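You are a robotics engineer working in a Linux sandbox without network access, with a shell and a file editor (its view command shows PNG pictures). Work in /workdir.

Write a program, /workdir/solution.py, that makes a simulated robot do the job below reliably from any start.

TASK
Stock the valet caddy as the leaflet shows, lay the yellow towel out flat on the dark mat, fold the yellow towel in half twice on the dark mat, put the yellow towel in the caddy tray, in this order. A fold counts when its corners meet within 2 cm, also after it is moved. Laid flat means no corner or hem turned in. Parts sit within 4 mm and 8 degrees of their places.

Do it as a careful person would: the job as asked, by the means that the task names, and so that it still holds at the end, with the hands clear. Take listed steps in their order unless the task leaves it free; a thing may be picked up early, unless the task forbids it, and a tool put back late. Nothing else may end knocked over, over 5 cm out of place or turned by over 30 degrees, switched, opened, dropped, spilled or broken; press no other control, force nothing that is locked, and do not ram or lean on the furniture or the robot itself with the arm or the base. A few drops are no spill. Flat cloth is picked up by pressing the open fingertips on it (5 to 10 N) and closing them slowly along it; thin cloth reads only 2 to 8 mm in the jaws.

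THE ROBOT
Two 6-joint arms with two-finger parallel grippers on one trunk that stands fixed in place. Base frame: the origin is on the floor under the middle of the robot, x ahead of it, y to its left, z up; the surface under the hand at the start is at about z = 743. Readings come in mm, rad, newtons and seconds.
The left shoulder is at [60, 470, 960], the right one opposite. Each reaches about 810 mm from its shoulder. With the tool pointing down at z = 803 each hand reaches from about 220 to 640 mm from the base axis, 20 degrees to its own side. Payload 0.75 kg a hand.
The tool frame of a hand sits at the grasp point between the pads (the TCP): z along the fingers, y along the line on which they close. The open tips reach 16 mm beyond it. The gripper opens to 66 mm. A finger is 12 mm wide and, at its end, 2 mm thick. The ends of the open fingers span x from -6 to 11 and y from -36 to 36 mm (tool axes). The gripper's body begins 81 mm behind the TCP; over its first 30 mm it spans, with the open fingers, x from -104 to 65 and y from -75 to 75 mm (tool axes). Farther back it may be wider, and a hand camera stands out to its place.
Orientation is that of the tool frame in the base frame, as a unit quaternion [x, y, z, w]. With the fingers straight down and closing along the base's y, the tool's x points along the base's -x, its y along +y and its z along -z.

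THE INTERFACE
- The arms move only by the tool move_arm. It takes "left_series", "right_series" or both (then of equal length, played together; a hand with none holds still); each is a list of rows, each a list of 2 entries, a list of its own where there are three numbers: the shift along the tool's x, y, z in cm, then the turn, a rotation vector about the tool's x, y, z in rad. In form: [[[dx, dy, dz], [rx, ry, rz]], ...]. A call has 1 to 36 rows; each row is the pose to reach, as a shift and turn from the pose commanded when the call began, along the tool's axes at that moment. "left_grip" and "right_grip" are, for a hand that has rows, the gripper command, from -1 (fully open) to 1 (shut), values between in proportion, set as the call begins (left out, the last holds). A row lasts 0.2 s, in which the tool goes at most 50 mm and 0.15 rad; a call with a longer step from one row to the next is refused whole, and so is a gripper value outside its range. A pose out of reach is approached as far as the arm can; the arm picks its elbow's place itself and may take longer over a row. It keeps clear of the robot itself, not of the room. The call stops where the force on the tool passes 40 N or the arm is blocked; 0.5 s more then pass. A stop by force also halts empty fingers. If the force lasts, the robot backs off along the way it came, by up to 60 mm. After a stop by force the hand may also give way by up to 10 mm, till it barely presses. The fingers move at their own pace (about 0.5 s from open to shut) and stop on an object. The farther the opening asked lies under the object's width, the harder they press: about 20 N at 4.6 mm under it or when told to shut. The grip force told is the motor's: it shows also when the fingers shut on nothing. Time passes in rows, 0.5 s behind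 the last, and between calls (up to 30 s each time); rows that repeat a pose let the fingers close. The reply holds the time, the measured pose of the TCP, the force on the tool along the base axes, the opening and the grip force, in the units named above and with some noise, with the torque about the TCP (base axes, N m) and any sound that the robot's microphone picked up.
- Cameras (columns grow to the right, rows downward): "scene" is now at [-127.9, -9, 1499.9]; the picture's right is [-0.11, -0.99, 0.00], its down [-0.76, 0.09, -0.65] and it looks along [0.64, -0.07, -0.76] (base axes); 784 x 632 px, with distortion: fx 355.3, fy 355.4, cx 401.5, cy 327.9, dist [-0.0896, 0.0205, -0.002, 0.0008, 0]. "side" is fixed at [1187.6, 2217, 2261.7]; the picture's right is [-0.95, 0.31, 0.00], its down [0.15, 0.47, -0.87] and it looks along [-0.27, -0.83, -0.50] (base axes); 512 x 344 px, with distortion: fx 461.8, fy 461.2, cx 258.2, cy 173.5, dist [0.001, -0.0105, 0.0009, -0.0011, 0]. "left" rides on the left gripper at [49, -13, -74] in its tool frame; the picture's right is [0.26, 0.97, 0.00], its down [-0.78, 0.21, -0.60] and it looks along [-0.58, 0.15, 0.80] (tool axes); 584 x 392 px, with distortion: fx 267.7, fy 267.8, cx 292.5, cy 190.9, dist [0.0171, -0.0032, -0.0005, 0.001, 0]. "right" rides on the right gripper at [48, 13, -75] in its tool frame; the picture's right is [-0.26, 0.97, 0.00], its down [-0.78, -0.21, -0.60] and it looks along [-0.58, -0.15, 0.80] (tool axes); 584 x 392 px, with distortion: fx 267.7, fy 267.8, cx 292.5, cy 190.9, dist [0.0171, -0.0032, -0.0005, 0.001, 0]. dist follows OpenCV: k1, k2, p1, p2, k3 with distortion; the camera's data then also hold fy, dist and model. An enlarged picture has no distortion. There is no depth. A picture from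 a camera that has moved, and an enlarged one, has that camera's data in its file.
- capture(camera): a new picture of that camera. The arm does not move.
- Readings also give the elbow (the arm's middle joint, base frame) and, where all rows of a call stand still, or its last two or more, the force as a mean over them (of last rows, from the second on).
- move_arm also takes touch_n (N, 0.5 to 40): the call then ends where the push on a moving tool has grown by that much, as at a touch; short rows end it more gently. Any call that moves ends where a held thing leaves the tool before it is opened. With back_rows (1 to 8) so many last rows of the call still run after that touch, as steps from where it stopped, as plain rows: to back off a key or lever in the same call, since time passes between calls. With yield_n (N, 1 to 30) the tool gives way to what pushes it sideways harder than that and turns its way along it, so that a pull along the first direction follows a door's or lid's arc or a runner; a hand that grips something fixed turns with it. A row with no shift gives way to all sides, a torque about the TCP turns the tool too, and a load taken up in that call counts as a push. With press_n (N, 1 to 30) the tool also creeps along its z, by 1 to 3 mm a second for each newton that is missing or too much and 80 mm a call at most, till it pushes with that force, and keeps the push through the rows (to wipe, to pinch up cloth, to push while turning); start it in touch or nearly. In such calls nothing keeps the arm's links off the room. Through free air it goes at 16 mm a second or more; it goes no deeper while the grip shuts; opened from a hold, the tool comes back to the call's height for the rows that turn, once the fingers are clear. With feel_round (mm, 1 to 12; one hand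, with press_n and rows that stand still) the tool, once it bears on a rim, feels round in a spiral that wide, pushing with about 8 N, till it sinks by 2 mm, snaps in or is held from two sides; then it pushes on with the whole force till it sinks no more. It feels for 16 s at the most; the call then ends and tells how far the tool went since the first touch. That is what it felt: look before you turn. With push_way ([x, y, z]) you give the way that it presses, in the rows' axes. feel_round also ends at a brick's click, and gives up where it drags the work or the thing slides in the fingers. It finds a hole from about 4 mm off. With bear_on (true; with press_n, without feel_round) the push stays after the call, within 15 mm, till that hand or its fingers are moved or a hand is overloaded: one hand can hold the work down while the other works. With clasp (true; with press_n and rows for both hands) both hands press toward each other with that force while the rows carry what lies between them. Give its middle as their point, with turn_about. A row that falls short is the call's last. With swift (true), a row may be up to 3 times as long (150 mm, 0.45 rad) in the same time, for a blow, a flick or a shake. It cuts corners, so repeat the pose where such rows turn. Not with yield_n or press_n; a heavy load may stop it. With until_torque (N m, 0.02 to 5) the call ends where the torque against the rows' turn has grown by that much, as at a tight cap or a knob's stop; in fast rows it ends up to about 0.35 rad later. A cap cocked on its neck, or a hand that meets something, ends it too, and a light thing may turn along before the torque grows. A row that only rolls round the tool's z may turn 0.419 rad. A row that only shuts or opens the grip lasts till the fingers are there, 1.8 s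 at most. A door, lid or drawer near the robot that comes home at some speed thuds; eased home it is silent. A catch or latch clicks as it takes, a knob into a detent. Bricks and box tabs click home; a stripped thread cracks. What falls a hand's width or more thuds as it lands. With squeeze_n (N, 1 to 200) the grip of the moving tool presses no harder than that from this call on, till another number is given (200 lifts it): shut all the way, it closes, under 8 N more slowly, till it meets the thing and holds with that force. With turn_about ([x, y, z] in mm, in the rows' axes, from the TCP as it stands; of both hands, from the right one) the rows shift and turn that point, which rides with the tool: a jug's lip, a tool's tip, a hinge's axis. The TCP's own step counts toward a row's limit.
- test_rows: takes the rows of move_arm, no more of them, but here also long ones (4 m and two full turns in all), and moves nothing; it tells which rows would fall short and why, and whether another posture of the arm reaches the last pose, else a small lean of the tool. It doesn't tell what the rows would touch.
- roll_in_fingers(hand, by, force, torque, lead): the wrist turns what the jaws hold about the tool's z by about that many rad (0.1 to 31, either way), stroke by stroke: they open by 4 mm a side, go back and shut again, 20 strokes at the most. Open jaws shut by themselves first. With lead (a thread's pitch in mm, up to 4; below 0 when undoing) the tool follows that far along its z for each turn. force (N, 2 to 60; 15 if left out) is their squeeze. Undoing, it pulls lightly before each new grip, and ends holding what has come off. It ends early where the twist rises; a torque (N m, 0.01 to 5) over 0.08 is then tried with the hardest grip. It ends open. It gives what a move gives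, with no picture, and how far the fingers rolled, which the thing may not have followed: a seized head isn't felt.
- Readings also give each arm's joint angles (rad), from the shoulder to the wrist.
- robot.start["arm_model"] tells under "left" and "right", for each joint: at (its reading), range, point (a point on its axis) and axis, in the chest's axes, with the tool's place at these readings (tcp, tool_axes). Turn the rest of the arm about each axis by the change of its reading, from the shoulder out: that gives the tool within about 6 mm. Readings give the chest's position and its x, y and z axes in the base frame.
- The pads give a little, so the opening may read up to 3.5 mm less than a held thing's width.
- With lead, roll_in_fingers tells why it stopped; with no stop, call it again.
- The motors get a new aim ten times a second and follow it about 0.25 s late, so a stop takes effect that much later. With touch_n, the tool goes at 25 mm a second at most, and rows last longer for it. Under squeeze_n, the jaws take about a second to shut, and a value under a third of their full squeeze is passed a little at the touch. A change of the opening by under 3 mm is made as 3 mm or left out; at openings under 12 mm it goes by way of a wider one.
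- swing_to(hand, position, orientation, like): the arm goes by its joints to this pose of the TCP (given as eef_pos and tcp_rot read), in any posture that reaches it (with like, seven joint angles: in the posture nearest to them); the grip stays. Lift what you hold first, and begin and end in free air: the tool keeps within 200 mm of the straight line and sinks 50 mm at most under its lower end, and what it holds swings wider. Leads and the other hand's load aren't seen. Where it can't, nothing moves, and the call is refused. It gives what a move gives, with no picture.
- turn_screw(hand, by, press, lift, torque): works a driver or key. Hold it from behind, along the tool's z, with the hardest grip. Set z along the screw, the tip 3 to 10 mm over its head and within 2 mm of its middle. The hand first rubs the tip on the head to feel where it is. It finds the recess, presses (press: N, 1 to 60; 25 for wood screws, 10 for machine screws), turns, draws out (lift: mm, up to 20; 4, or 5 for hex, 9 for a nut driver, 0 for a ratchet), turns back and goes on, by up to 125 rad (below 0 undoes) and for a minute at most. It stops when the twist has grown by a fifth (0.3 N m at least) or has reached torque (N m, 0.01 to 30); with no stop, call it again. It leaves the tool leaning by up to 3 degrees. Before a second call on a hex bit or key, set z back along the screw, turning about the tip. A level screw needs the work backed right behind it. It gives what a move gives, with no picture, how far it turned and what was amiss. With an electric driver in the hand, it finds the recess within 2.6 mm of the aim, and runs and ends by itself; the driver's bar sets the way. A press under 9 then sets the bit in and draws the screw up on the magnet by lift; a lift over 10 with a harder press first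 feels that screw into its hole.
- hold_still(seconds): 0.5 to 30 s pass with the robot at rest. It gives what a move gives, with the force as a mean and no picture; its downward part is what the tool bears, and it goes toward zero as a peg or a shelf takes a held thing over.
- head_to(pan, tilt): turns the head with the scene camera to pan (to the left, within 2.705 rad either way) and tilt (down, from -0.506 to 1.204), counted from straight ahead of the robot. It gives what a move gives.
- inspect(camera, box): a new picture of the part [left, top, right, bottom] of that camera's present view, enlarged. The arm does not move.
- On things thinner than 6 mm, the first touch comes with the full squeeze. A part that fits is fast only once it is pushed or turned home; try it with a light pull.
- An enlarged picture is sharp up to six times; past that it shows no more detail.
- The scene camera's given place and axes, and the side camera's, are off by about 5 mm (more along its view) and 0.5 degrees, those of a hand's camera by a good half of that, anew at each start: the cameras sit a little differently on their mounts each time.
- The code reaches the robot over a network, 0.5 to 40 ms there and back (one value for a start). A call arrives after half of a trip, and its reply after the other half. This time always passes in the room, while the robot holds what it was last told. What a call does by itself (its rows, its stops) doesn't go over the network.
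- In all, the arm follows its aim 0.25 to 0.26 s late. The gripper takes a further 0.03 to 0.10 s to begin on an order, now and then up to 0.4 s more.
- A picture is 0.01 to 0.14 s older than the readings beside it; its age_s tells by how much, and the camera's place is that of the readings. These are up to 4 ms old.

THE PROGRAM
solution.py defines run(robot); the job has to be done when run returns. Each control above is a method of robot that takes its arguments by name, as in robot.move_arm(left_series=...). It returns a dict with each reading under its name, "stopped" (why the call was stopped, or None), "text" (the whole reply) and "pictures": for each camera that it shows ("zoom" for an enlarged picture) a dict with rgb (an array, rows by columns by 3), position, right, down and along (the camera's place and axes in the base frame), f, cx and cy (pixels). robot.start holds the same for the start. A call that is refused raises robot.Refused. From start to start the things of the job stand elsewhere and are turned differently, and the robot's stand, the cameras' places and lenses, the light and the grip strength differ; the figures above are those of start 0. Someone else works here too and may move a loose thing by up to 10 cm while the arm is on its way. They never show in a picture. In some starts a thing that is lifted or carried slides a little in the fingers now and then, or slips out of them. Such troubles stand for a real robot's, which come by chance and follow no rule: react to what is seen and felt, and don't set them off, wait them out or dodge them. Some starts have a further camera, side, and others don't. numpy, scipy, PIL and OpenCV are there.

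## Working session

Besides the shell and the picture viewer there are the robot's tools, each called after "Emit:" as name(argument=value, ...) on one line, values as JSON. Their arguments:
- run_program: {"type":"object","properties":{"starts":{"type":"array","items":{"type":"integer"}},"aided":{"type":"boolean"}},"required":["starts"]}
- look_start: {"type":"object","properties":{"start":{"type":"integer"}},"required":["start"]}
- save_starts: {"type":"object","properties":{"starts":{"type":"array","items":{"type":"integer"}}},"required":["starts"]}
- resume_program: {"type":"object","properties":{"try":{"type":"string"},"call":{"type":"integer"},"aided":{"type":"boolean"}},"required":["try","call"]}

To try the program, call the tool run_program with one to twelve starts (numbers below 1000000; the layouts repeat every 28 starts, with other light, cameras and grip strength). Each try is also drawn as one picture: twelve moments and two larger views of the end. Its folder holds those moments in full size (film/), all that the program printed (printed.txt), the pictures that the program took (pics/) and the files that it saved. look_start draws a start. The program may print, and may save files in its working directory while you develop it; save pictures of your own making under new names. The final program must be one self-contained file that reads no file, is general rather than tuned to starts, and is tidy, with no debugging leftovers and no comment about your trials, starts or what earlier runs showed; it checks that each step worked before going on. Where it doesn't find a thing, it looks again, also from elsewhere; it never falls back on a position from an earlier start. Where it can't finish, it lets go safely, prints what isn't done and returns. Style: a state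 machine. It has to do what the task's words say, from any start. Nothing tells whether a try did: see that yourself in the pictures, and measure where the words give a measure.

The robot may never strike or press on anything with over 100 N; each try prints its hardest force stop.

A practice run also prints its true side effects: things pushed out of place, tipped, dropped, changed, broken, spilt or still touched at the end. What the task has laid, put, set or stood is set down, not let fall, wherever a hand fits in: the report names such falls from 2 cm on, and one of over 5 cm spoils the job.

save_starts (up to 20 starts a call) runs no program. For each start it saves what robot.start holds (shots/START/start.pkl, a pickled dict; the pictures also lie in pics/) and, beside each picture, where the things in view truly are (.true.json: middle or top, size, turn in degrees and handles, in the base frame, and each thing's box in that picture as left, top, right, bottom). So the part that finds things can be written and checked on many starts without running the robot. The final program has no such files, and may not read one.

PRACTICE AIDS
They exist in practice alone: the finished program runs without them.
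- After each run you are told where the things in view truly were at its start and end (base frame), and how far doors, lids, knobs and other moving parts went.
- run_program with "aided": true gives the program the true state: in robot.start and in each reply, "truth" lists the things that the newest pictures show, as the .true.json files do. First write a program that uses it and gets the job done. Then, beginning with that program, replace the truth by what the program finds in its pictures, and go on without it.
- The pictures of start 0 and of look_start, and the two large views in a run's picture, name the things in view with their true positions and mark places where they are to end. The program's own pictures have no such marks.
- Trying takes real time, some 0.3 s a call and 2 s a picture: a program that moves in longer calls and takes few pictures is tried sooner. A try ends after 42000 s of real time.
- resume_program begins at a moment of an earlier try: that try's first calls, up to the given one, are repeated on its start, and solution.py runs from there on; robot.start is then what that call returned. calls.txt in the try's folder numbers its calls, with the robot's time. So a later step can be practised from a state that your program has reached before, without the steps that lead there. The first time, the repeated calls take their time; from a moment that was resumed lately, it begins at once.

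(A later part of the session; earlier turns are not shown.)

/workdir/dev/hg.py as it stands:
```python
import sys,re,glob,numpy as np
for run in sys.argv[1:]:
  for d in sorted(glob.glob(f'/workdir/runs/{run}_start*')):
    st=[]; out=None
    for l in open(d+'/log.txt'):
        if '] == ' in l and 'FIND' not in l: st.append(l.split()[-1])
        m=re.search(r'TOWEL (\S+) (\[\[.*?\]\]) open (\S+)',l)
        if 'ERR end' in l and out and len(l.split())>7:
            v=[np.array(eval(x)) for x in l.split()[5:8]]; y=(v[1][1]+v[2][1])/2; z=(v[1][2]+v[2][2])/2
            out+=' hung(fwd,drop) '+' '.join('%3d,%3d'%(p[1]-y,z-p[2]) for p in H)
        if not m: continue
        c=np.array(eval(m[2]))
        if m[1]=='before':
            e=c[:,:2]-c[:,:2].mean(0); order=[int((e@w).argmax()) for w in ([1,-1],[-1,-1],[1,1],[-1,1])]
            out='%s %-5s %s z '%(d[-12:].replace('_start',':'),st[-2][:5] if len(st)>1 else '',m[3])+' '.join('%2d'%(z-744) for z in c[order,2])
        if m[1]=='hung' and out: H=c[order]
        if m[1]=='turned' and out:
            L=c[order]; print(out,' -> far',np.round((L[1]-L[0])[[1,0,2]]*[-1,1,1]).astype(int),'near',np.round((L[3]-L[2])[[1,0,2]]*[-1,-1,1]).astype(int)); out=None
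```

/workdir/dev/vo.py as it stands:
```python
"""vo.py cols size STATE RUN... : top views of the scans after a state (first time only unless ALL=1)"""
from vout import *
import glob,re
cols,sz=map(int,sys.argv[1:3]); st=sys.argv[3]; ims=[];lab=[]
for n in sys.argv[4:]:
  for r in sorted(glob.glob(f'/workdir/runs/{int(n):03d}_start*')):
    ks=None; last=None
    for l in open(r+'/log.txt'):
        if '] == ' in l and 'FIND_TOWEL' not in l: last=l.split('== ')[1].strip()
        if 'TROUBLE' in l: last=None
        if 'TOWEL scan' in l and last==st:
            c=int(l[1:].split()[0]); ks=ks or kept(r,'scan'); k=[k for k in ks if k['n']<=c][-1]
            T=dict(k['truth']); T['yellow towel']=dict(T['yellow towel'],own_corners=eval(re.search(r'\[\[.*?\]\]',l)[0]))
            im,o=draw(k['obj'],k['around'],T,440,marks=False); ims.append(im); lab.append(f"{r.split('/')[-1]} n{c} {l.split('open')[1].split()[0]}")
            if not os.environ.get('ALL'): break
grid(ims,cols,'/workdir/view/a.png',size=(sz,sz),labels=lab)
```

Emit:
run_program(starts=[366,367,368,369,371,372,374,375,378,383,386,389], aided=true)

```text
start 366: the program ran to its end; ended at 1919 s after 1063 calls; force stops 0; side effects: none; picture: runs/135_start366/film.png
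truly, at the start (base frame, mm): valet caddy middle [498.0, -536.0, 760.0], turned -1.0 degrees; glass cleaner bottle middle [447.0, 351.0, 800.0], turned -83.0 degrees; wax bottle middle [304.0, 390.0, 800.0], turned -60.0 degrees; wheel cleaner bottle middle [385.0, 222.0, 800.0], turned -67.0 degrees; touch-up paint stick middle [368.0, 289.0, 782.0], turned -71.0 degrees; lacquer stick middle [422.0, 135.0, 782.0], turned 79.0 degrees; door seal stick middle [315.0, 327.0, 782.0], turned -91.0 degrees; lock oil stick middle [297.0, 192.0, 782.0], turned -91.0 degrees; yellow towel middle [597.0, 261.0, 761.0], its own corners [[603.0, 282.0, 745.0], [673.0, 209.0, 753.0], [617.0, 219.0, 775.0], [480.0, 362.0, 741.0]], 27% lying open; dark mat top [485.0, -110.0, 743.0], turned -90.0 degrees; caddy tray top [496.0, -595.0, 744.0], turned -1.0 degrees
truly, at the end (base frame, mm): valet caddy middle [498.0, -536.0, 760.0], turned -1.0 degrees; glass cleaner bottle middle [431.0, -407.0, 808.0], turned -180.0 degrees; wax bottle middle [499.0, -408.0, 808.0], turned -126.0 degrees; wheel cleaner bottle middle [569.0, -410.0, 808.0], turned -4.0 degrees; touch-up paint stick middle [422.0, -466.0, 790.0], turned -122.0 degrees; lacquer stick middle [474.0, -467.0, 790.0], turned 89.0 degrees; door seal stick middle [525.0, -468.0, 790.0], turned -98.0 degrees; lock oil stick middle [576.0, -469.0, 790.0], turned -75.0 degrees; yellow towel middle [449.0, -78.0, 745.0], its own corners [[290.0, 69.0, 746.0], [296.0, -235.0, 744.0], [597.0, -217.0, 744.0], [595.0, 78.0, 746.0]], 96% lying open; dark mat top [485.0, -110.0, 743.0], turned -90.0 degrees; caddy tray top [497.0, -595.0, 744.0], turned -1.0 degrees; valet leaflet middle [801.0, -273.0, 873.0], turned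 -92.0 degrees
TURN_BACK: the towel slipped out of the fingers
DOUBLE: the towel is not held by a corner

start 367: the program ran to its end; ended at 1943 s after 1143 calls; force stops 0; side effects: none; picture: runs/135_start367/film.png
truly, at the start (base frame, mm): valet caddy middle [388.0, -419.0, 760.0], turned -96.0 degrees; glass cleaner bottle middle [223.0, 265.0, 800.0], turned 141.0 degrees; wax bottle middle [310.0, 257.0, 800.0], turned -130.0 degrees; wheel cleaner bottle middle [218.0, 481.0, 800.0], turned -55.0 degrees; touch-up paint stick middle [288.0, 331.0, 782.0], turned -143.0 degrees; lacquer stick middle [192.0, 346.0, 782.0], turned 170.0 degrees; door seal stick middle [320.0, 520.0, 782.0], turned -83.0 degrees; lock oil stick middle [383.0, 431.0, 782.0], turned 105.0 degrees; yellow towel middle [491.0, 307.0, 760.0], its own corners [[504.0, 342.0, 741.0], [582.0, 278.0, 774.0], [580.0, 320.0, 769.0], [343.0, 269.0, 742.0]], 28% lying open; dark mat top [385.0, -10.0, 743.0], turned -90.0 degrees; caddy tray top [329.0, -413.0, 744.0], turned -96.0 degrees
truly, at the end (base frame, mm): valet caddy middle [388.0, -419.0, 760.0], turned -96.0 degrees; glass cleaner bottle middle [520.0, -364.0, 808.0], turned -37.0 degrees; wax bottle middle [513.0, -432.0, 808.0], turned 164.0 degrees; wheel cleaner bottle middle [507.0, -499.0, 808.0], turned -129.0 degrees; touch-up paint stick middle [464.0, -351.0, 790.0], turned 107.0 degrees; lacquer stick middle [458.0, -401.0, 790.0], turned 68.0 degrees; door seal stick middle [454.0, -452.0, 790.0], turned 128.0 degrees; lock oil stick middle [448.0, -502.0, 790.0], turned -12.0 degrees; yellow towel middle [436.0, -91.0, 746.0], its own corners [[280.0, -166.0, 747.0], [577.0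, -140.0, 744.0], [601.0, -146.0, 755.0], [291.0, -168.0, 750.0]], 49% lying open; dark mat top [385.0, -10.0, 743.0], turned -90.0 degrees; caddy tray top [329.0, -413.0, 744.0], turned -96.0 degrees
SPREAD: the hands would meet
TAKE_SECOND: no second corner of the towel stands out
TAKE_SECOND: no second corner of the towel stands out

start 368: the program ran to its end; ended at 1923 s after 1053 calls; force stops 0; side effects: none; picture: runs/135_start368/film.png
truly, at the start (base frame, mm): valet caddy middle [420.0, -564.0, 760.0], turned -47.0 degrees; glass cleaner bottle middle [329.0, 307.0, 800.0], turned -85.0 degrees; wax bottle middle [303.0, 135.0, 800.0], turned -50.0 degrees; wheel cleaner bottle middle [309.0, 224.0, 800.0], turned -102.0 degrees; touch-up paint stick middle [435.0, 355.0, 782.0], turned 176.0 degrees; lacquer stick middle [310.0, 398.0, 782.0], turned 10.0 degrees; door seal stick middle [240.0, 232.0, 782.0], turned -13.0 degrees; lock oil stick middle [396.0, 410.0, 782.0], turned -148.0 degrees; yellow towel middle [501.0, 238.0, 758.0], its own corners [[481.0, 268.0, 742.0], [577.0, 173.0, 762.0], [555.0, 165.0, 769.0], [373.0, 314.0, 741.0]], 31% lying open; dark mat top [435.0, -110.0, 743.0], turned -90.0 degrees; caddy tray top [377.0, -605.0, 744.0], turned -47.0 degrees
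truly, at the end (base frame, mm): valet caddy middle [420.0, -564.0, 760.0], turned -47.0 degrees; glass cleaner bottle middle [467.0, -427.0, 808.0], turned 163.0 degrees; wax bottle middle [513.0, -478.0, 808.0], turned 139.0 degrees; wheel cleaner bottle middle [559.0, -528.0, 808.0], turned -157.0 degrees; touch-up paint stick middle [418.0, -463.0, 790.0], turned 110.0 degrees; lacquer stick middle [452.0, -499.0, 790.0], turned -53.0 degrees; door seal stick middle [487.0, -537.0, 790.0], turned -16.0 degrees; lock oil stick middle [522.0, -573.0, 790.0], turned 180.0 degrees; yellow towel middle [444.0, -67.0, 745.0], its own corners [[300.0, 93.0, 751.0], [287.0, -215.0, 745.0], [593.0, -221.0, 756.0], [593.0, 89.0, 745.0]], 95% lying open; dark mat top [435.0, -110.0, 743.0], turned -90.0 degrees; caddy tray top [377.0, -605.0, 744.0], turned -47.0 degrees

start 369: the program ran to its end; ended at 2113 s after 1209 calls; force stops 0; side effects: none; picture: runs/135_start369/film.png
truly, at the start (base frame, mm): valet caddy middle [531.0, -583.0, 760.0], turned -31.0 degrees; glass cleaner bottle middle [467.0, 308.0, 800.0], turned -119.0 degrees; wax bottle middle [324.0, 342.0, 800.0], turned -11.0 degrees; wheel cleaner bottle middle [360.0, 181.0, 800.0], turned 109.0 degrees; touch-up paint stick middle [394.0, 265.0, 782.0], turned -8.0 degrees; lacquer stick middle [330.0, 115.0, 782.0], turned 87.0 degrees; door seal stick middle [343.0, 266.0, 782.0], turned 169.0 degrees; lock oil stick middle [389.0, 118.0, 782.0], turned 159.0 degrees; yellow towel middle [602.0, 248.0, 759.0], its own corners [[578.0, 275.0, 741.0], [691.0, 199.0, 759.0], [647.0, 211.0, 779.0], [491.0, 319.0, 748.0]], 28% lying open; dark mat top [485.0, -160.0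, 743.0], turned -90.0 degrees; caddy tray top [501.0, -634.0, 744.0], turned -31.0 degrees
truly, at the end (base frame, mm): valet caddy middle [531.0, -583.0, 760.0], turned -31.0 degrees; glass cleaner bottle middle [538.0, -438.0, 808.0], turned 135.0 degrees; wax bottle middle [595.0, -475.0, 808.0], turned -114.0 degrees; wheel cleaner bottle middle [653.0, -508.0, 808.0], turned 178.0 degrees; touch-up paint stick middle [500.0, -485.0, 790.0], turned -88.0 degrees; lacquer stick middle [545.0, -511.0, 790.0], turned 48.0 degrees; door seal stick middle [587.0, -536.0, 790.0], turned 120.0 degrees; lock oil stick middle [630.0, -563.0, 790.0], turned 131.0 degrees; yellow towel middle [471.0, -82.0, 750.0], its own corners [[328.0, -176.0, 754.0], [330.0, -172.0, 744.0], [587.0, -60.0, 758.0], [618.0, -103.0, 744.0]], 41% lying open; dark mat top [485.0, -160.0, 743.0], turned -90.0 degrees; caddy tray top [501.0, -634.0, 744.0], turned -31.0 degrees
MATCH_ONCE: the towel's corners lie too far apart

start 371: the program ran to its end; ended at 1918 s after 1058 calls; force stops 0; side effects: none; picture: runs/135_start371/film.png
truly, at the start (base frame, mm): valet caddy middle [491.0, -479.0, 760.0], turned -83.0 degrees; glass cleaner bottle middle [484.0, 398.0, 800.0], turned 154.0 degrees; wax bottle middle [370.0, 147.0, 800.0], turned -99.0 degrees; wheel cleaner bottle middle [388.0, 262.0, 800.0], turned -90.0 degrees; touch-up paint stick middle [312.0, 276.0, 782.0], turned -94.0 degrees; lacquer stick middle [289.0, 210.0, 782.0], turned -128.0 degrees; door seal stick middle [415.0, 381.0, 782.0], turned 9.0 degrees; lock oil stick middle [308.0, 348.0, 782.0], turned 55.0 degrees; yellow towel middle [589.0, 223.0, 756.0], its own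 corners [[570.0, 248.0, 741.0], [676.0, 176.0, 758.0], [661.0, 144.0, 747.0], [441.0, 284.0, 741.0]], 34% lying open; dark mat top [485.0, -110.0, 743.0], turned -90.0 degrees; caddy tray top [432.0, -486.0, 744.0], turned -83.0 degrees
truly, at the end (base frame, mm): valet caddy middle [491.0, -479.0, 760.0], turned -83.0 degrees; glass cleaner bottle middle [607.0, -396.0, 808.0], turned -12.0 degrees; wax bottle middle [617.0, -463.0, 808.0], turned -177.0 degrees; wheel cleaner bottle middle [624.0, -531.0, 808.0], turned -123.0 degrees; touch-up paint stick middle [549.0, -395.0, 790.0], turned 155.0 degrees; lacquer stick middle [556.0, -446.0, 790.0], turned -170.0 degrees; door seal stick middle [561.0, -496.0, 790.0], turned -94.0 degrees; lock oil stick middle [567.0, -547.0, 790.0], turned -36.0 degrees; yellow towel middle [409.0, -71.0, 747.0], its own corners [[331.0, -224.0, 748.0], [554.0, -220.0, 747.0], [552.0, 80.0, 757.0], [324.0, 60.0, 759.0]], 82% lying open; dark mat top [485.0, -110.0, 743.0], turned -90.0 degrees; caddy tray top [432.0, -486.0, 744.0], turned -83.0 degrees; valet leaflet middle [821.0, -321.0, 873.0], turned -90.0 degrees
TAKE_SECOND: the fingers did not catch the towel
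TURN_BACK: the towel is out of reach

start 372: the program ran to its end; ended at 2023 s after 1126 calls; force stops 0; side effects: none; picture: runs/135_start372/film.png
truly, at the start (base frame, mm): valet caddy middle [418.0, -484.0, 760.0], turned 16.0 degrees; glass cleaner bottle middle [352.0, 355.0, 800.0], turned -101.0 degrees; wax bottle middle [267.0, 320.0, 800.0], turned 60.0 degrees; wheel cleaner bottle middle [342.0, 247.0, 800.0], turned -127.0 degrees; touch-up paint stick middle [411.0, 451.0, 782.0], turned -54.0 degrees; lacquer stick middle [260.0, 202.0, 782.0], turned -94.0 degrees; door seal stick middle [275.0, 434.0, 782.0], turned -127.0 degrees; lock oil stick middle [251.0, 258.0, 782.0], turned -72.0 degrees; yellow towel middle [545.0, 288.0, 758.0], its own corners [[516.0, 324.0, 747.0], [651.0, 238.0, 764.0], [570.0, 306.0, 780.0], [425.0, 338.0, 741.0]], 27% lying open; dark mat top [435.0, -60.0, 743.0], turned -90.0 degrees; caddy tray top [434.0, -541.0, 744.0], turned 16.0 degrees
truly, at the end (base frame, mm): valet caddy middle [418.0, -484.0, 760.0], turned 16.0 degrees; glass cleaner bottle middle [318.0, -381.0, 808.0], turned 174.0 degrees; wax bottle middle [382.0, -361.0, 808.0], turned 64.0 degrees; wheel cleaner bottle middle [448.0, -342.0, 808.0], turned -114.0 degrees; touch-up paint stick middle [327.0, -440.0, 790.0], turned -118.0 degrees; lacquer stick middle [374.0, -427.0, 790.0], turned -46.0 degrees; door seal stick middle [423.0, -412.0, 790.0], turned -152.0 degrees; lock oil stick middle [472.0, -398.0, 790.0], turned -12.0 degrees; yellow towel middle [477.0, -3.0, 747.0], its own corners [[354.0, 171.0, 741.0], [315.0, -142.0, 744.0], [590.0, -155.0, 744.0], [576.0, 128.0, 744.0]],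 80% lying open; dark mat top [435.0, -60.0, 743.0], turned -90.0 degrees; caddy tray top [434.0, -541.0, 744.0], turned 16.0 degrees; valet leaflet middle [786.0, -292.0, 873.0], turned -99.0 degrees
CHECK_STOCK: the touch-up paint stick does not stand in its hole

start 374: the program ran to its end; ended at 1928 s after 1086 calls; force stops 0; side effects: none; picture: runs/135_start374/film.png
truly, at the start (base frame, mm): valet caddy middle [502.0, -479.0, 760.0], turned -169.0 degrees; glass cleaner bottle middle [393.0, 438.0, 800.0], turned -73.0 degrees; wax bottle middle [359.0, 197.0, 800.0], turned -104.0 degrees; wheel cleaner bottle middle [327.0, 273.0, 800.0], turned -110.0 degrees; touch-up paint stick middle [303.0, 379.0, 782.0], turned -118.0 degrees; lacquer stick middle [279.0, 164.0, 782.0], turned 142.0 degrees; door seal stick middle [555.0, 165.0, 782.0], turned 46.0 degrees; lock oil stick middle [241.0, 288.0, 782.0], turned -48.0 degrees; yellow towel middle [543.0, 358.0, 758.0], its own corners [[552.0, 365.0, 742.0], [621.0, 284.0, 762.0], [581.0, 283.0, 757.0], [409.0, 425.0, 741.0]], 30% lying open; dark mat top [435.0, -60.0, 743.0], turned -90.0 degrees; caddy tray top [491.0, -421.0, 744.0], turned -169.0 degrees
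truly, at the end (base frame, mm): valet caddy middle [502.0, -479.0, 760.0], turned -169.0 degrees; glass cleaner bottle middle [593.0, -591.0, 808.0], turned 26.0 degrees; wax bottle middle [525.0, -605.0, 808.0], turned 45.0 degrees; wheel cleaner bottle middle [459.0, -617.0, 808.0], turned 139.0 degrees; touch-up paint stick middle [590.0, -532.0, 790.0], turned 11.0 degrees; lacquer stick middle [540.0, -543.0, 790.0], turned -5.0 degrees; door seal stick middle [490.0, -552.0, 790.0], turned -132.0 degrees; lock oil stick middle [441.0, -560.0, 790.0], turned -157.0 degrees; yellow towel middle [448.0, -16.0, 745.0], its own corners [[585.0, -170.0, 744.0], [605.0, 125.0, 745.0], [295.0, 143.0, 746.0], [308.0, -160.0, 757.0]], 94% lying open; dark mat top [435.0, -60.0, 743.0], turned -90.0 degrees; caddy tray top [491.0, -421.0, 744.0], turned -169.0 degrees; valet leaflet middle [775.0, -269.0, 873.0], turned -97.0 degrees
HAND_OVER: the door seal stick is not where it was
MATCH_ONCE: the towel's corners lie too far apart
DOUBLE: the towel is not held by a corner

start 375: the program ran to its end; ended at 1694 s after 1003 calls; force stops 1, the hardest at 40 N; side effects: none; picture: runs/135_start375/film.png
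truly, at the start (base frame, mm): valet caddy middle [420.0, -424.0, 760.0], turned 2.0 degrees; glass cleaner bottle middle [310.0, 481.0, 800.0], turned 83.0 degrees; wax bottle middle [337.0, 301.0, 800.0], turned -98.0 degrees; wheel cleaner bottle middle [327.0, 362.0, 800.0], turned -5.0 degrees; touch-up paint stick middle [391.0, 547.0, 782.0], turned -110.0 degrees; lacquer stick middle [249.0, 292.0, 782.0], turned 141.0 degrees; door seal stick middle [284.0, 423.0, 782.0], turned -159.0 degrees; lock oil stick middle [241.0, 368.0, 782.0], turned 156.0 degrees; yellow towel middle [559.0, 409.0, 760.0], its own corners [[542.0, 449.0, 748.0], [644.0, 395.0, 741.0], [564.0, 388.0, 791.0], [449.0, 488.0, 741.0]], 27% lying open; dark mat top [435.0, 40.0, 743.0], turned -90.0 degrees; caddy tray top [422.0, -483.0, 744.0], turned 2.0 degrees; valet leaflet middle [743.0, -206.0, 873.0], turned -106.0 degrees
truly, at the end (base frame, mm): valet caddy middle [420.0, -424.0, 760.0], turned 2.0 degrees; glass cleaner bottle middle [348.0, -300.0, 808.0], turned -52.0 degrees; wax bottle middle [414.0, -297.0, 808.0], turned 93.0 degrees; wheel cleaner bottle middle [484.0, -294.0, 808.0], turned 41.0 degrees; touch-up paint stick middle [341.0, -358.0, 790.0], turned 157.0 degrees; lacquer stick middle [391.0, -356.0, 790.0], turned -167.0 degrees; door seal stick middle [443.0, -354.0, 790.0], turned 176.0 degrees; lock oil stick middle [493.0, -354.0, 790.0], turned -143.0 degrees; yellow towel middle [384.0, 3.0, 748.0], its own corners [[565.0, -110.0, 751.0], [474.0, 154.0, 744.0], [326.0, 113.0, 744.0], [289.0, -171.0, 744.0]], 75% lying open; dark mat top [435.0, 40.0, 743.0], turned -90.0 degrees; caddy tray top [422.0, -483.0, 744.0], turned 2.0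 degrees
SPREAD: a move ended early: stopped in row 25 (left hand): the force on the tool passed its limit at 40 N (the readings are from after the stop); the commanded pose is now the measured one
DOUBLE: the towel is not held by a corner

start 378: the program ran to its end; ended at 1968 s after 1091 calls; force stops 0; side effects: none; picture: runs/135_start378/film.png
truly, at the start (base frame, mm): valet caddy middle [414.0, -460.0, 760.0], turned -73.0 degrees; glass cleaner bottle middle [428.0, 404.0, 800.0], turned -103.0 degrees; wax bottle middle [344.0, 228.0, 800.0], turned 115.0 degrees; wheel cleaner bottle middle [250.0, 239.0, 800.0], turned -167.0 degrees; touch-up paint stick middle [261.0, 337.0, 782.0], turned 158.0 degrees; lacquer stick middle [334.0, 360.0, 782.0], turned -31.0 degrees; door seal stick middle [306.0, 414.0, 782.0], turned -161.0 degrees; lock oil stick middle [285.0, 473.0, 782.0], turned 140.0 degrees; yellow towel middle [582.0, 275.0, 757.0], its own corners [[589.0, 294.0, 741.0], [655.0, 225.0, 747.0], [639.0, 211.0, 776.0], [449.0, 342.0, 742.0]], 29% lying open; dark mat top [435.0, -60.0, 743.0], turned -90.0 degrees; caddy tray top [357.0, -477.0, 744.0], turned -73.0 degrees
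truly, at the end (base frame, mm): valet caddy middle [414.0, -460.0, 760.0], turned -73.0 degrees; glass cleaner bottle middle [515.0, -357.0, 808.0], turned 102.0 degrees; wax bottle middle [535.0, -422.0, 808.0], turned 139.0 degrees; wheel cleaner bottle middle [555.0, -487.0, 808.0], turned -123.0 degrees; touch-up paint stick middle [457.0, -367.0, 790.0], turned 162.0 degrees; lacquer stick middle [472.0, -415.0, 790.0], turned -69.0 degrees; door seal stick middle [487.0, -464.0, 790.0], turned 161.0 degrees; lock oil stick middle [503.0, -512.0, 790.0], turned 70.0 degrees; yellow towel middle [423.0, -27.0, 746.0], its own corners [[293.0, 150.0, 744.0], [597.0, 98.0, 751.0], [540.0, -204.0, 757.0], [266.0, -138.0, 744.0]], 92% lying open; dark mat top [435.0, -60.0, 743.0], turned -90.0 degrees; caddy tray top [357.0, -477.0, 744.0], turned -73.0 degrees
TAKE_SECOND: no second corner of the towel stands out
MATCH_ONCE: the towel's edges are not to be seen
DRAW_OUT: the fingers did not catch the towel
DOUBLE: the towel is not held by a corner

start 383: the program ran to its end; ended at 1791 s after 1066 calls; force stops 0; side effects: none; picture: runs/135_start383/film.png
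truly, at the start (base frame, mm): valet caddy middle [394.0, -407.0, 760.0], turned 88.0 degrees; glass cleaner bottle middle [368.0, 267.0, 800.0], turned -125.0 degrees; wax bottle middle [517.0, 468.0, 800.0], turned -104.0 degrees; wheel cleaner bottle middle [398.0, 511.0, 800.0], turned -166.0 degrees; touch-up paint stick middle [316.0, 440.0, 782.0], turned 60.0 degrees; lacquer stick middle [269.0, 238.0, 782.0], turned -70.0 degrees; door seal stick middle [329.0, 363.0, 782.0], turned -35.0 degrees; lock oil stick middle [248.0, 300.0, 782.0], turned -169.0 degrees; yellow towel middle [554.0, 319.0, 761.0], its own corners [[557.0, 332.0, 741.0], [646.0, 289.0, 757.0], [552.0, 248.0, 761.0], [417.0, 368.0, 741.0]], 29% lying open; dark mat top [435.0, -10.0, 743.0], turned -90.0 degrees; caddy tray top [453.0, -408.0, 744.0], turned 88.0 degrees
truly, at the end (base frame, mm): valet caddy middle [394.0, -407.0, 760.0], turned 88.0 degrees; glass cleaner bottle middle [265.0, -472.0, 808.0], turned -160.0 degrees; wax bottle middle [267.0, -403.0, 808.0], turned 148.0 degrees; wheel cleaner bottle middle [268.0, -335.0, 808.0], turned -4.0 degrees; touch-up paint stick middle [323.0, -480.0, 790.0], turned 71.0 degrees; lacquer stick middle [324.0, -430.0, 790.0], turned -143.0 degrees; door seal stick middle [326.0, -379.0, 790.0], turned -129.0 degrees; lock oil stick middle [328.0, -328.0, 790.0], turned -47.0 degrees; yellow towel middle [437.0, -78.0, 747.0], its own corners [[277.0, -136.0, 750.0], [578.0, -141.0, 749.0], [591.0, -155.0, 744.0], [281.0, -135.0, 747.0]], 47% lying open; dark mat top [435.0, -10.0, 743.0], turned -90.0 degrees; caddy tray top [453.0, -408.0, 744.0], turned 88.0 degrees; valet leaflet middle [805.0, -171.0, 873.0],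 turned -91.0 degrees
TAKE_SECOND: no second corner of the towel stands out
FOLD_AGAIN: the towel's far end is not to be seen
DOUBLE: the towel is not held by a corner
MATCH_ONCE: the towel's corners lie too far apart

start 386: the program ran to its end; ended at 690 s after 342 calls; force stops 0; side effects: none; picture: runs/135_start386/film.png
truly, at the start (base frame, mm): valet caddy middle [368.0, -381.0, 760.0], turned 96.0 degrees; glass cleaner bottle middle [381.0, 509.0, 800.0], turned -90.0 degrees; wax bottle middle [316.0, 302.0, 800.0], turned -78.0 degrees; wheel cleaner bottle middle [267.0, 369.0, 800.0], turned -158.0 degrees; touch-up paint stick middle [245.0, 478.0, 782.0], turned 22.0 degrees; lacquer stick middle [320.0, 549.0, 782.0], turned 67.0 degrees; door seal stick middle [235.0, 297.0, 782.0], turned -115.0 degrees; lock oil stick middle [242.0, 551.0, 782.0], turned 16.0 degrees; yellow towel middle [487.0, 389.0, 760.0], its own corners [[457.0, 408.0, 742.0], [575.0, 330.0, 754.0], [560.0, 341.0, 775.0], [354.0, 404.0, 742.0]], 23% lying open; dark mat top [385.0, 40.0, 743.0], turned -90.0 degrees; caddy tray top [427.0, -375.0, 744.0], turned 96.0 degrees; valet leaflet middle [733.0, -43.0, 873.0], turned -95.0 degrees
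truly, at the end (base frame, mm): valet caddy middle [368.0, -381.0, 760.0], turned 96.0 degrees; glass cleaner bottle middle [381.0, 509.0, 800.0], turned -90.0 degrees; wax bottle middle [285.0, 13.0, 764.0], turned 23.0 degrees; wheel cleaner bottle middle [267.0, 369.0, 800.0], turned -158.0 degrees; touch-up paint stick middle [245.0, 478.0, 782.0], turned 22.0 degrees; lacquer stick middle [320.0, 549.0, 782.0], turned 67.0 degrees; door seal stick middle [235.0, 297.0, 782.0], turned -115.0 degrees; lock oil stick middle [242.0, 551.0, 782.0], turned 16.0 degrees; yellow towel middle [487.0, 389.0, 760.0], its own corners [[457.0, 408.0, 742.0], [575.0, 330.0, 754.0], [560.0, 341.0, 775.0], [354.0, 404.0, 742.0]], 23% lying open; dark mat top [385.0, 40.0, 743.0], turned -90.0 degrees; caddy tray top [427.0, -375.0, 744.0], turned 96.0 degrees
SEAT_PART: a part is not in the fingers
SEAT_PART: the wax bottle is not where it was
SEAT_PART: a part is not in the fingers
HAND_OVER: a part is not in the fingers
HAND_OVER: a part is not in the fingers
SEAT_PART: the wax bottle is not where it was
SEAT_PART: the wax bottle is not where it was
SEAT_PART: a part is not in the fingers
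Not done: stock the caddy; lay the towel out flat; fold it twice; put it in the tray

start 389: the program ran to its end; ended at 362 s after 206 calls; force stops 0; side effects: none; picture: runs/135_start389/film.png
truly, at the start (base frame, mm): valet caddy middle [513.0, -365.0, 760.0], turned -12.0 degrees; glass cleaner bottle middle [269.0, 479.0, 800.0], turned -76.0 degrees; wax bottle middle [342.0, 296.0, 800.0], turned -97.0 degrees; wheel cleaner bottle middle [330.0, 376.0, 800.0], turned -14.0 degrees; touch-up paint stick middle [415.0, 500.0, 782.0], turned -47.0 degrees; lacquer stick middle [256.0, 340.0, 782.0], turned -54.0 degrees; door seal stick middle [331.0, 453.0, 782.0], turned 34.0 degrees; lock oil stick middle [273.0, 421.0, 782.0], turned -161.0 degrees; yellow towel middle [552.0, 447.0, 755.0], its own corners [[557.0, 467.0, 741.0], [617.0, 397.0, 741.0], [540.0, 395.0, 753.0], [470.0, 579.0, 741.0]], 29% lying open; dark mat top [435.0, 40.0, 743.0], turned -90.0 degrees; caddy tray top [501.0, -423.0, 744.0], turned -12.0 degrees
truly, at the end (base frame, mm): valet caddy middle [513.0, -365.0, 760.0], turned -12.0 degrees; glass cleaner bottle middle [269.0, 479.0, 800.0], turned -76.0 degrees; wax bottle middle [342.0, 296.0, 800.0], turned -97.0 degrees; wheel cleaner bottle middle [330.0, 376.0, 800.0], turned -14.0 degrees; touch-up paint stick middle [415.0, 500.0, 782.0], turned -47.0 degrees; lacquer stick middle [256.0, 340.0, 782.0], turned -54.0 degrees; door seal stick middle [331.0, 453.0, 782.0], turned 34.0 degrees; lock oil stick middle [273.0, 421.0, 782.0], turned -161.0 degrees; yellow towel middle [552.0, 447.0, 755.0], its own corners [[557.0, 467.0, 741.0], [617.0, 397.0, 741.0], [540.0, 395.0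, 753.0], [470.0, 579.0, 741.0]], 29% lying open; dark mat top [435.0, 40.0, 743.0], turned -90.0 degrees; caddy tray top [501.0, -423.0, 744.0], turned -12.0 degrees
CALIBRATE: the pictures of the mat do not agree
CALIBRATE: the pictures of the mat do not agree
CALIBRATE: the pictures of the mat do not agree
CALIBRATE: the pictures of the mat do not agree
CALIBRATE: the pictures of the mat do not agree
CALIBRATE: the pictures of the mat do not agree
Not done: stock the caddy; lay the towel out flat; fold it twice; put it in the tray
```

```bash
cd /workdir/dev; python3 sq.py 135 | cut -c1-420; python3 uv.py 135; python3 hg.py 135; python3 vo.py 6 300 OPEN_OUT 135
```

```text
366 D O 439:92 S 480:95 T 523:97 S 560:96 T !of the fingers D !by a corner D O 705:60 D O 792:95 S 829:94 T 873:87 S 908:93 T 944:80 S 983:81 S 1022:97 T 1063:96 3819r
367 D O 481:86 S 519:93 T 559:95 S 599:96 T 636:75 S !hands would meet 645:75 S 683:69 D !towel stands out D !towel stands out D O 881:87 S 918:84 S 957:93 S 996:94 T 1036:97 F1 MATCH_ONCE 4079r
368 D O 455:88 S 493:88 S 528:97 T 570:95 S 605:94 T 650:77 S 693:80 D O 783:90 S 824:95 S 859:94 T 899:96 S 934:96 T 976:94 S 1011:95 T 1053:95 3724r
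369 D O 458:84 S 495:95 T 538:94 S 573:98 T 618:98 S 655:97 T 701:98 S 738:96 T 781:97 D O 870:90 S 905:91 S 940:97 T 989:86 S 1027:87 S 1064:98 T 1100:98 F1 MATCH_ONCE !too far apart 4123r
371 D !catch the towel 422:59 D O 511:82 S 550:96 T 593:86 S 629:88 S 670:96 T !out of reach 681:96 S 716:95 T 760:88 D O 850:86 S 891:98 T 938:89 S 973:90 S 1014:95 T 1058:82 3853r
372 !in its hole D O 523:83 S 564:88 S 605:98 T 646:97 S 685:97 T 722:97 S 757:95 T 796:100 D O 884:86 S 927:91 T 963:81 S 1006:83 S 1041:95 T 1091:80 S 1126:80 3785r
374 !where it was D O 492:95 S 531:97 T 579:99 F1 MATCH_ONCE !too far apart D !by a corner D O 799:94 S 838:97 T 884:97 S 923:99 T 970:97 S 1005:98 T 1051:91 S 1086:94 3634r
375 D O 451:85 S 488:86 S !the measured one 521:98 S 560:84 S 599:97 T 639:97 F1 MATCH_ONCE F2 MATCH_AGAIN ST C DONE D D !by a corner D O 1003:75 3439r
378 D !towel stands out D O 504:92 S 543:94 T 588:90 S 623:89 S 661:98 F1 MATCH_ONCE !to be seen D !catch the towel D !by a corner D O 881:88 S 922:91 S 957:97 T 1005:94 S 1043:96 T 1091:92 3880r
383 D !towel stands out 416:67 D O 504:96 S 541:95 T 583:98 F1 MATCH_ONCE F2 !to be seen D !by a corner D O 824:79 S 863:86 S 900:89 S 939:97 F1 MATCH_ONCE !too far apart 3715r
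386 !in the fingers !where it was !in the fingers !in the fingers !in the fingers !where it was !where it was !in the fingers 653r
389 !do not agree !do not agree !do not agree !do not agree !do not agree !do not agree 348r
367@1037 turned (57,1,3)(18,13,0) swept (22,1,11)(1,7,2) <slack 34> matched (8,23,11)(3,-11,3)
369@1101 turned (79,-7,0)(4,14,9) swept (79,-8,0)(-8,13,9) !corners lie too far apart
374@580 turned (-2,-5,15)(1,2,1) swept (-1,-5,14)(0,2,1) !corners lie too far apart
375@640 turned (60,-1,-6)(11,21,-8) swept (60,-1,-6)(3,17,1) <slack 9> swept (41,-19,0)(0,20,2) <slack 14> matched (29,2,0)(4,11,1) 
   rough (-3,2,0)(-9,4,19)(-14,-6,14)=21 smoothed (-4,1,0)(-6,10,9)(-10,2,8)=15 fold2 (-4,1,0)(-6,10,9)(-10,2,8)=15 
   held3 (-5,0,-1)(-7,11,8)(-11,3,7)=15 tray (-28,-1,0)(2,-2,5)(-5,-8,7)=30 tidied (-23,-3,0)(-2,1,10)(-12,-3,11)=23
378@662 turned (-13,-10,-1)(-37,9,15) ! edges are not to be seen
383@584 turned (8,-2,0)(-4,11,26) swept (0,8,0)(2,-11,20) !far end is not to be seen 
383@940 turned (-6,1,11)(33,-3,-3) swept (-7,-4,11)(13,0,2) <slack 25> matched (-8,-7,13)(-2,4,2) !corners lie too far apart
135:367 TURN_ 0.97 z 15  3 11  0 hung(fwd,drop)   4,121  -8,158   5,151  -4,136  -> far [57  2  3] near [18 13  0]
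135:369 TURN_ 0.98 z  0  0 11  3 hung(fwd,drop)  24,113   0,140 -12,151 -30,151  -> far [78 14  0] near [ 8 12  9]
135:374 TURN_ 0.99 z  3 11  2  0 hung(fwd,drop)  -4,137 -22,134 -10,157  -9,146  -> far [-2 -5 15] near [1 2 1]
135:375 TURN_ 0.97 z  9  0  3  0 hung(fwd,drop)  18,132   3,151  28,125 -25,132  -> far [59 11 -6] near [15 18 -8]
135:378 SPREA 0.98 z  0  0 14 13 hung(fwd,drop) -18,133 -14,115   4,158 -51,122  -> far [-13 -11  -1] near [-37  10  15]
135:383 TURN_ 0.98 z  5  0  6 12 hung(fwd,drop)  22,141   4,145   0,152 -38,127  -> far [ 8 -2  0] near [-4 11 26]
135:383 SPREA 0.97 z 12  0  1  3 hung(fwd,drop)  31,122   0,112  12,148 -28,145  -> far [-6  1 11] near [33 -2 -3]
```

View /workdir/view/a.png

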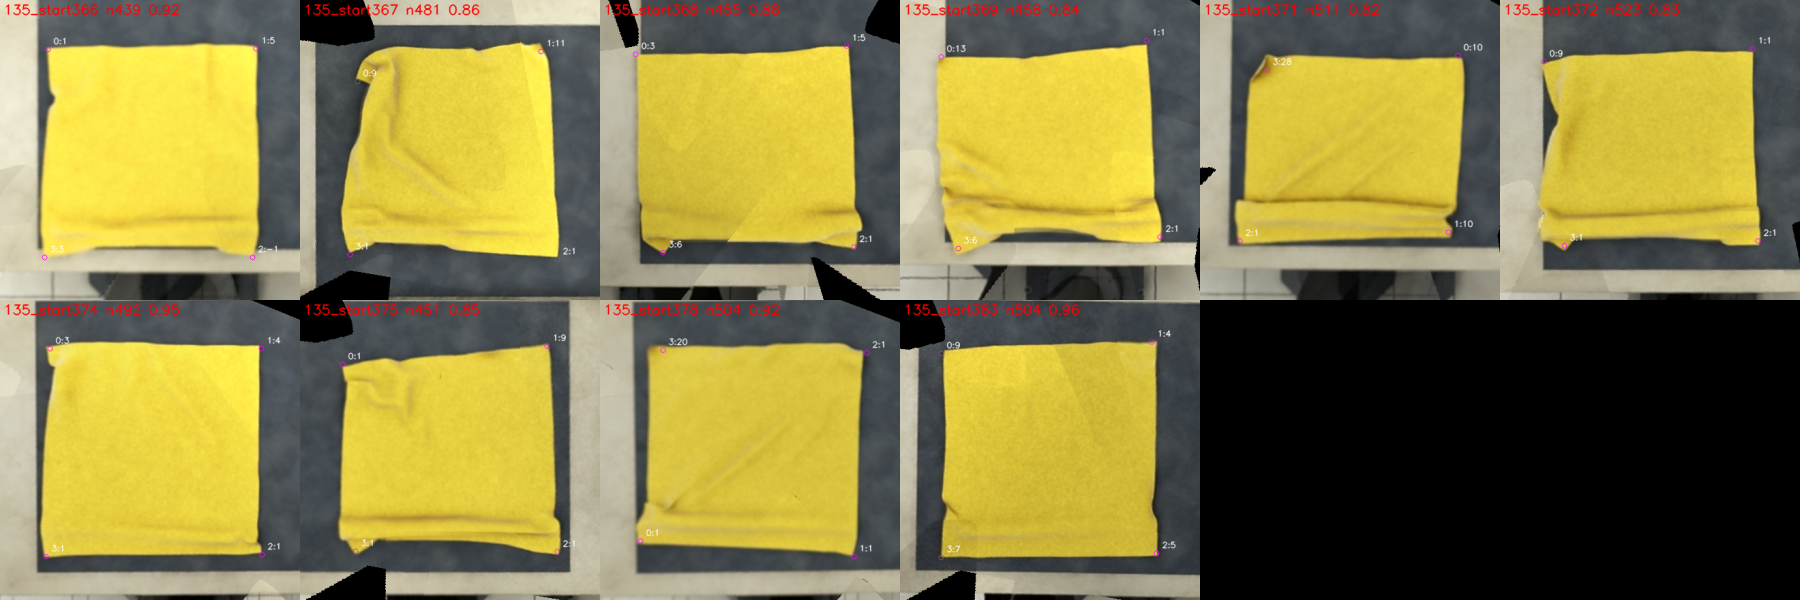

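```bash
cd /workdir/dev; ALL=1 python3 vo.py 9 200 TURN_BACK 135; grep -h "cal \|TROUBLE" ../runs/135_start389/log.txt | cut -c1-120; grep -h " cal " ../runs/1[0-3]*/log.txt | awk '{print $NF}' | sort -n | uniq -c | tr '\n' ' '; sed -n 14,75p ../runs/135_start386/log.txt | grep -v SAVED | cut -c1-190
```

```text
[36 62s 63r] cal [418.3,26.9] -28.00 inf
[36 62s 63r] TROUBLE the pictures of the mat do not agree
[70 123s 125r] cal [419.1,27.7] -24.84 inf
[70 123s 125r] TROUBLE the pictures of the mat do not agree
[104 184s 182r] cal [421.2,29.2] -19.19 inf
[104 184s 182r] TROUBLE the pictures of the mat do not agree
[138 244s 239r] cal [419.1,26.9] -25.04 inf
[138 244s 239r] TROUBLE the pictures of the mat do not agree
[172 303s 295r] cal [415.7,23.9] -33.24 inf
[172 303s 295r] TROUBLE the pictures of the mat do not agree
[206 362s 348r] cal [417.5,25.3] -29.04 inf
[206 362s 348r] TROUBLE the pictures of the mat do not agree
      6 inf       6 0.09       5 0.10       4 0.11      11 0.12      11 0.13       8 0.14       3 0.15       4 0.16       2 0.17       1 0.18       1 0.19       2 0.20       1 0.21 [52 82s 87r] parts [blue,[379.1,513.4],0.92] [orange,[316.1,309.4],0.88] [red,[262.1,372.4],0.78] [black,[244.1,480.4],0.86] [white,[316.1,552.4],0.79] [green,[235.1,300.4],0.72] [purple,[24
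[52 82s 87r] == NEXT_PART
[52 82s 87r] == HAND_OVER
[52 82s 87r]   grip gap 20.65 pitch 0.00 roll -2.60
[54 91s 94r] orange seen 0.83 [3.0,-6.0] [0.25,-4.03,0.0]
[55 93s 95r]   settle [1.9,-0.18] -1.29 5.06
[56 97s 98r]   settle [-0.19,0.61] -0.41 3.63
[57 98s 100r]   shut 39.60 [-0.4,-0.4,65.6] [2.3,-2.8,-1000.0]
[59 99s 102r]   held [0.4,0.04,0.16,0.58] 0 0.48
[59 99s 102r]   grip gap 45.20 pitch -0.00 roll -0.00
[59 99s 102r]   carry at 773.00
[63 107s 112r]   held [-1.0,-2.45,-0.19,-3.85] -6 0.15
[65 110s 115r]   set [0.07,-1.73,-3.27] [1.4,-0.8,1.2]
[69 115s 119r] == SEAT_PART
[71 118s 122r]   grip gap 31.00 pitch 0.00 roll -0.00
[71 118s 122r]   grip gap 45.00 pitch 0.00 roll -0.00
[73 122s 125r] orange seen 0.53 [-12.0,-9.0] [-4.4,-8.1,0.0]
[74 124s 126r]   settle [-1.59,-0.08] 4.05 4.09
[75 129s 130r]   settle [-0.56,3.37] -2.44 5.16
[76 130s 131r]   settle [0.17,1.26] -2.46 7.59
[77 132s 132r]   shut 0.00 [-1.9,0.5,63.4] [8.5,-0.5,-1000.0]
[78 133s 133r] TROUBLE a part is not in the fingers
[78 133s 133r] == FIND_CADDY
[80 137s 137r] caddy 0.64 [371.0,-380.7]
[82 139s 139r] caddy contrast 0.44
[83 142s 141r] == FIND_PARTS
[91 150s 150r] parts [blue,[379.1,513.4],0.75] [orange,[259.1,399.4],0.03] [red,[265.1,372.4],0.79] [black,[244.1,480.4],0.88] [white,[316.1,552.4],0.81] [green,[232.1,309.4],0.49] [purple,[
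[99 161s 162r] parts [blue,[379.1,510.4],0.90] [orange,[325.1,-8.6],0.56] [red,[265.1,372.4],1.05] [black,[244.1,480.4],0.86] [white,[316.1,549.4],0.68] [green,[235.1,297.4],0.70] [purple,[2
[108 178s 180r] parts [blue,[379.1,510.4],0.90] [orange,[298.1,-29.6],0.49] [red,[265.1,372.4],1.05] [black,[244.1,480.4],0.86] [white,[316.1,549.4],0.68] [green,[235.1,297.4],0.70] [purple,
[108 178s 180r] == NEXT_PART
[108 178s 180r] == SEAT_PART
[109 178s 182r]   grip gap 31.00 pitch 0.00 roll -0.00
[109 178s 182r]   grip gap 45.00 pitch 0.00 roll -0.00
[111 186s 187r] orange seen 0.43 [-9.0,9.0] None
[111 186s 187r] TROUBLE the wax bottle is not where it was
[111 186s 187r] == FIND_CADDY
[113 189s 191r] caddy 0.64 [371.3,-380.7]
[115 192s 193r] caddy contrast 0.44
[116 195s 195r] == FIND_PARTS
[124 206s 207r] parts [blue,[379.1,513.4],0.91] [orange,[262.1,396.4],0.03] [red,[265.1,372.4],0.93] [black,[244.1,480.4],0.85] [white,[319.1,552.4],0.83] [green,[235.1,300.4],0.72] [purple,
[133 225s 225r] parts [blue,[379.1,510.4],0.95] [orange,[319.1,18.4],0.59] [red,[265.1,372.4],1.08] [black,[244.1,480.4],0.87] [white,[319.1,549.4],0.77] [green,[235.1,300.4],0.76] [purple,[
[142 244s 245r] parts [blue,[379.1,510.4],0.95] [orange,[319.1,18.4],0.59] [red,[265.1,372.4],1.08] [black,[244.1,480.4],0.87] [white,[319.1,549.4],0.77] [green,[235.1,300.4],0.76] [purple,[
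[142 244s 245r] == NEXT_PART
[142 244s 245r] == SEAT_PART
[143 244s 247r]   grip gap 31.00 pitch 0.00 roll -0.00
[143 244s 247r]   grip gap 53.14 pitch 0.00 roll -0.00
[145 251s 250r] orange seen 0.35 [-21.0,-15.0] [-25.6,-14.2,0.0]
[145 251s 250r]   grip gap 45.00 pitch 0.00 roll -0.00
[147 252s 252r] orange seen 0.52 [-9.0,-12.0] [0.4,-10.4,0.0]
[148 254s 253r]   settle [0.18,-2.17] 7.09 9.71
[149 255s 254r]   settle [-0.43,-1.37] 6.30 11.29
```

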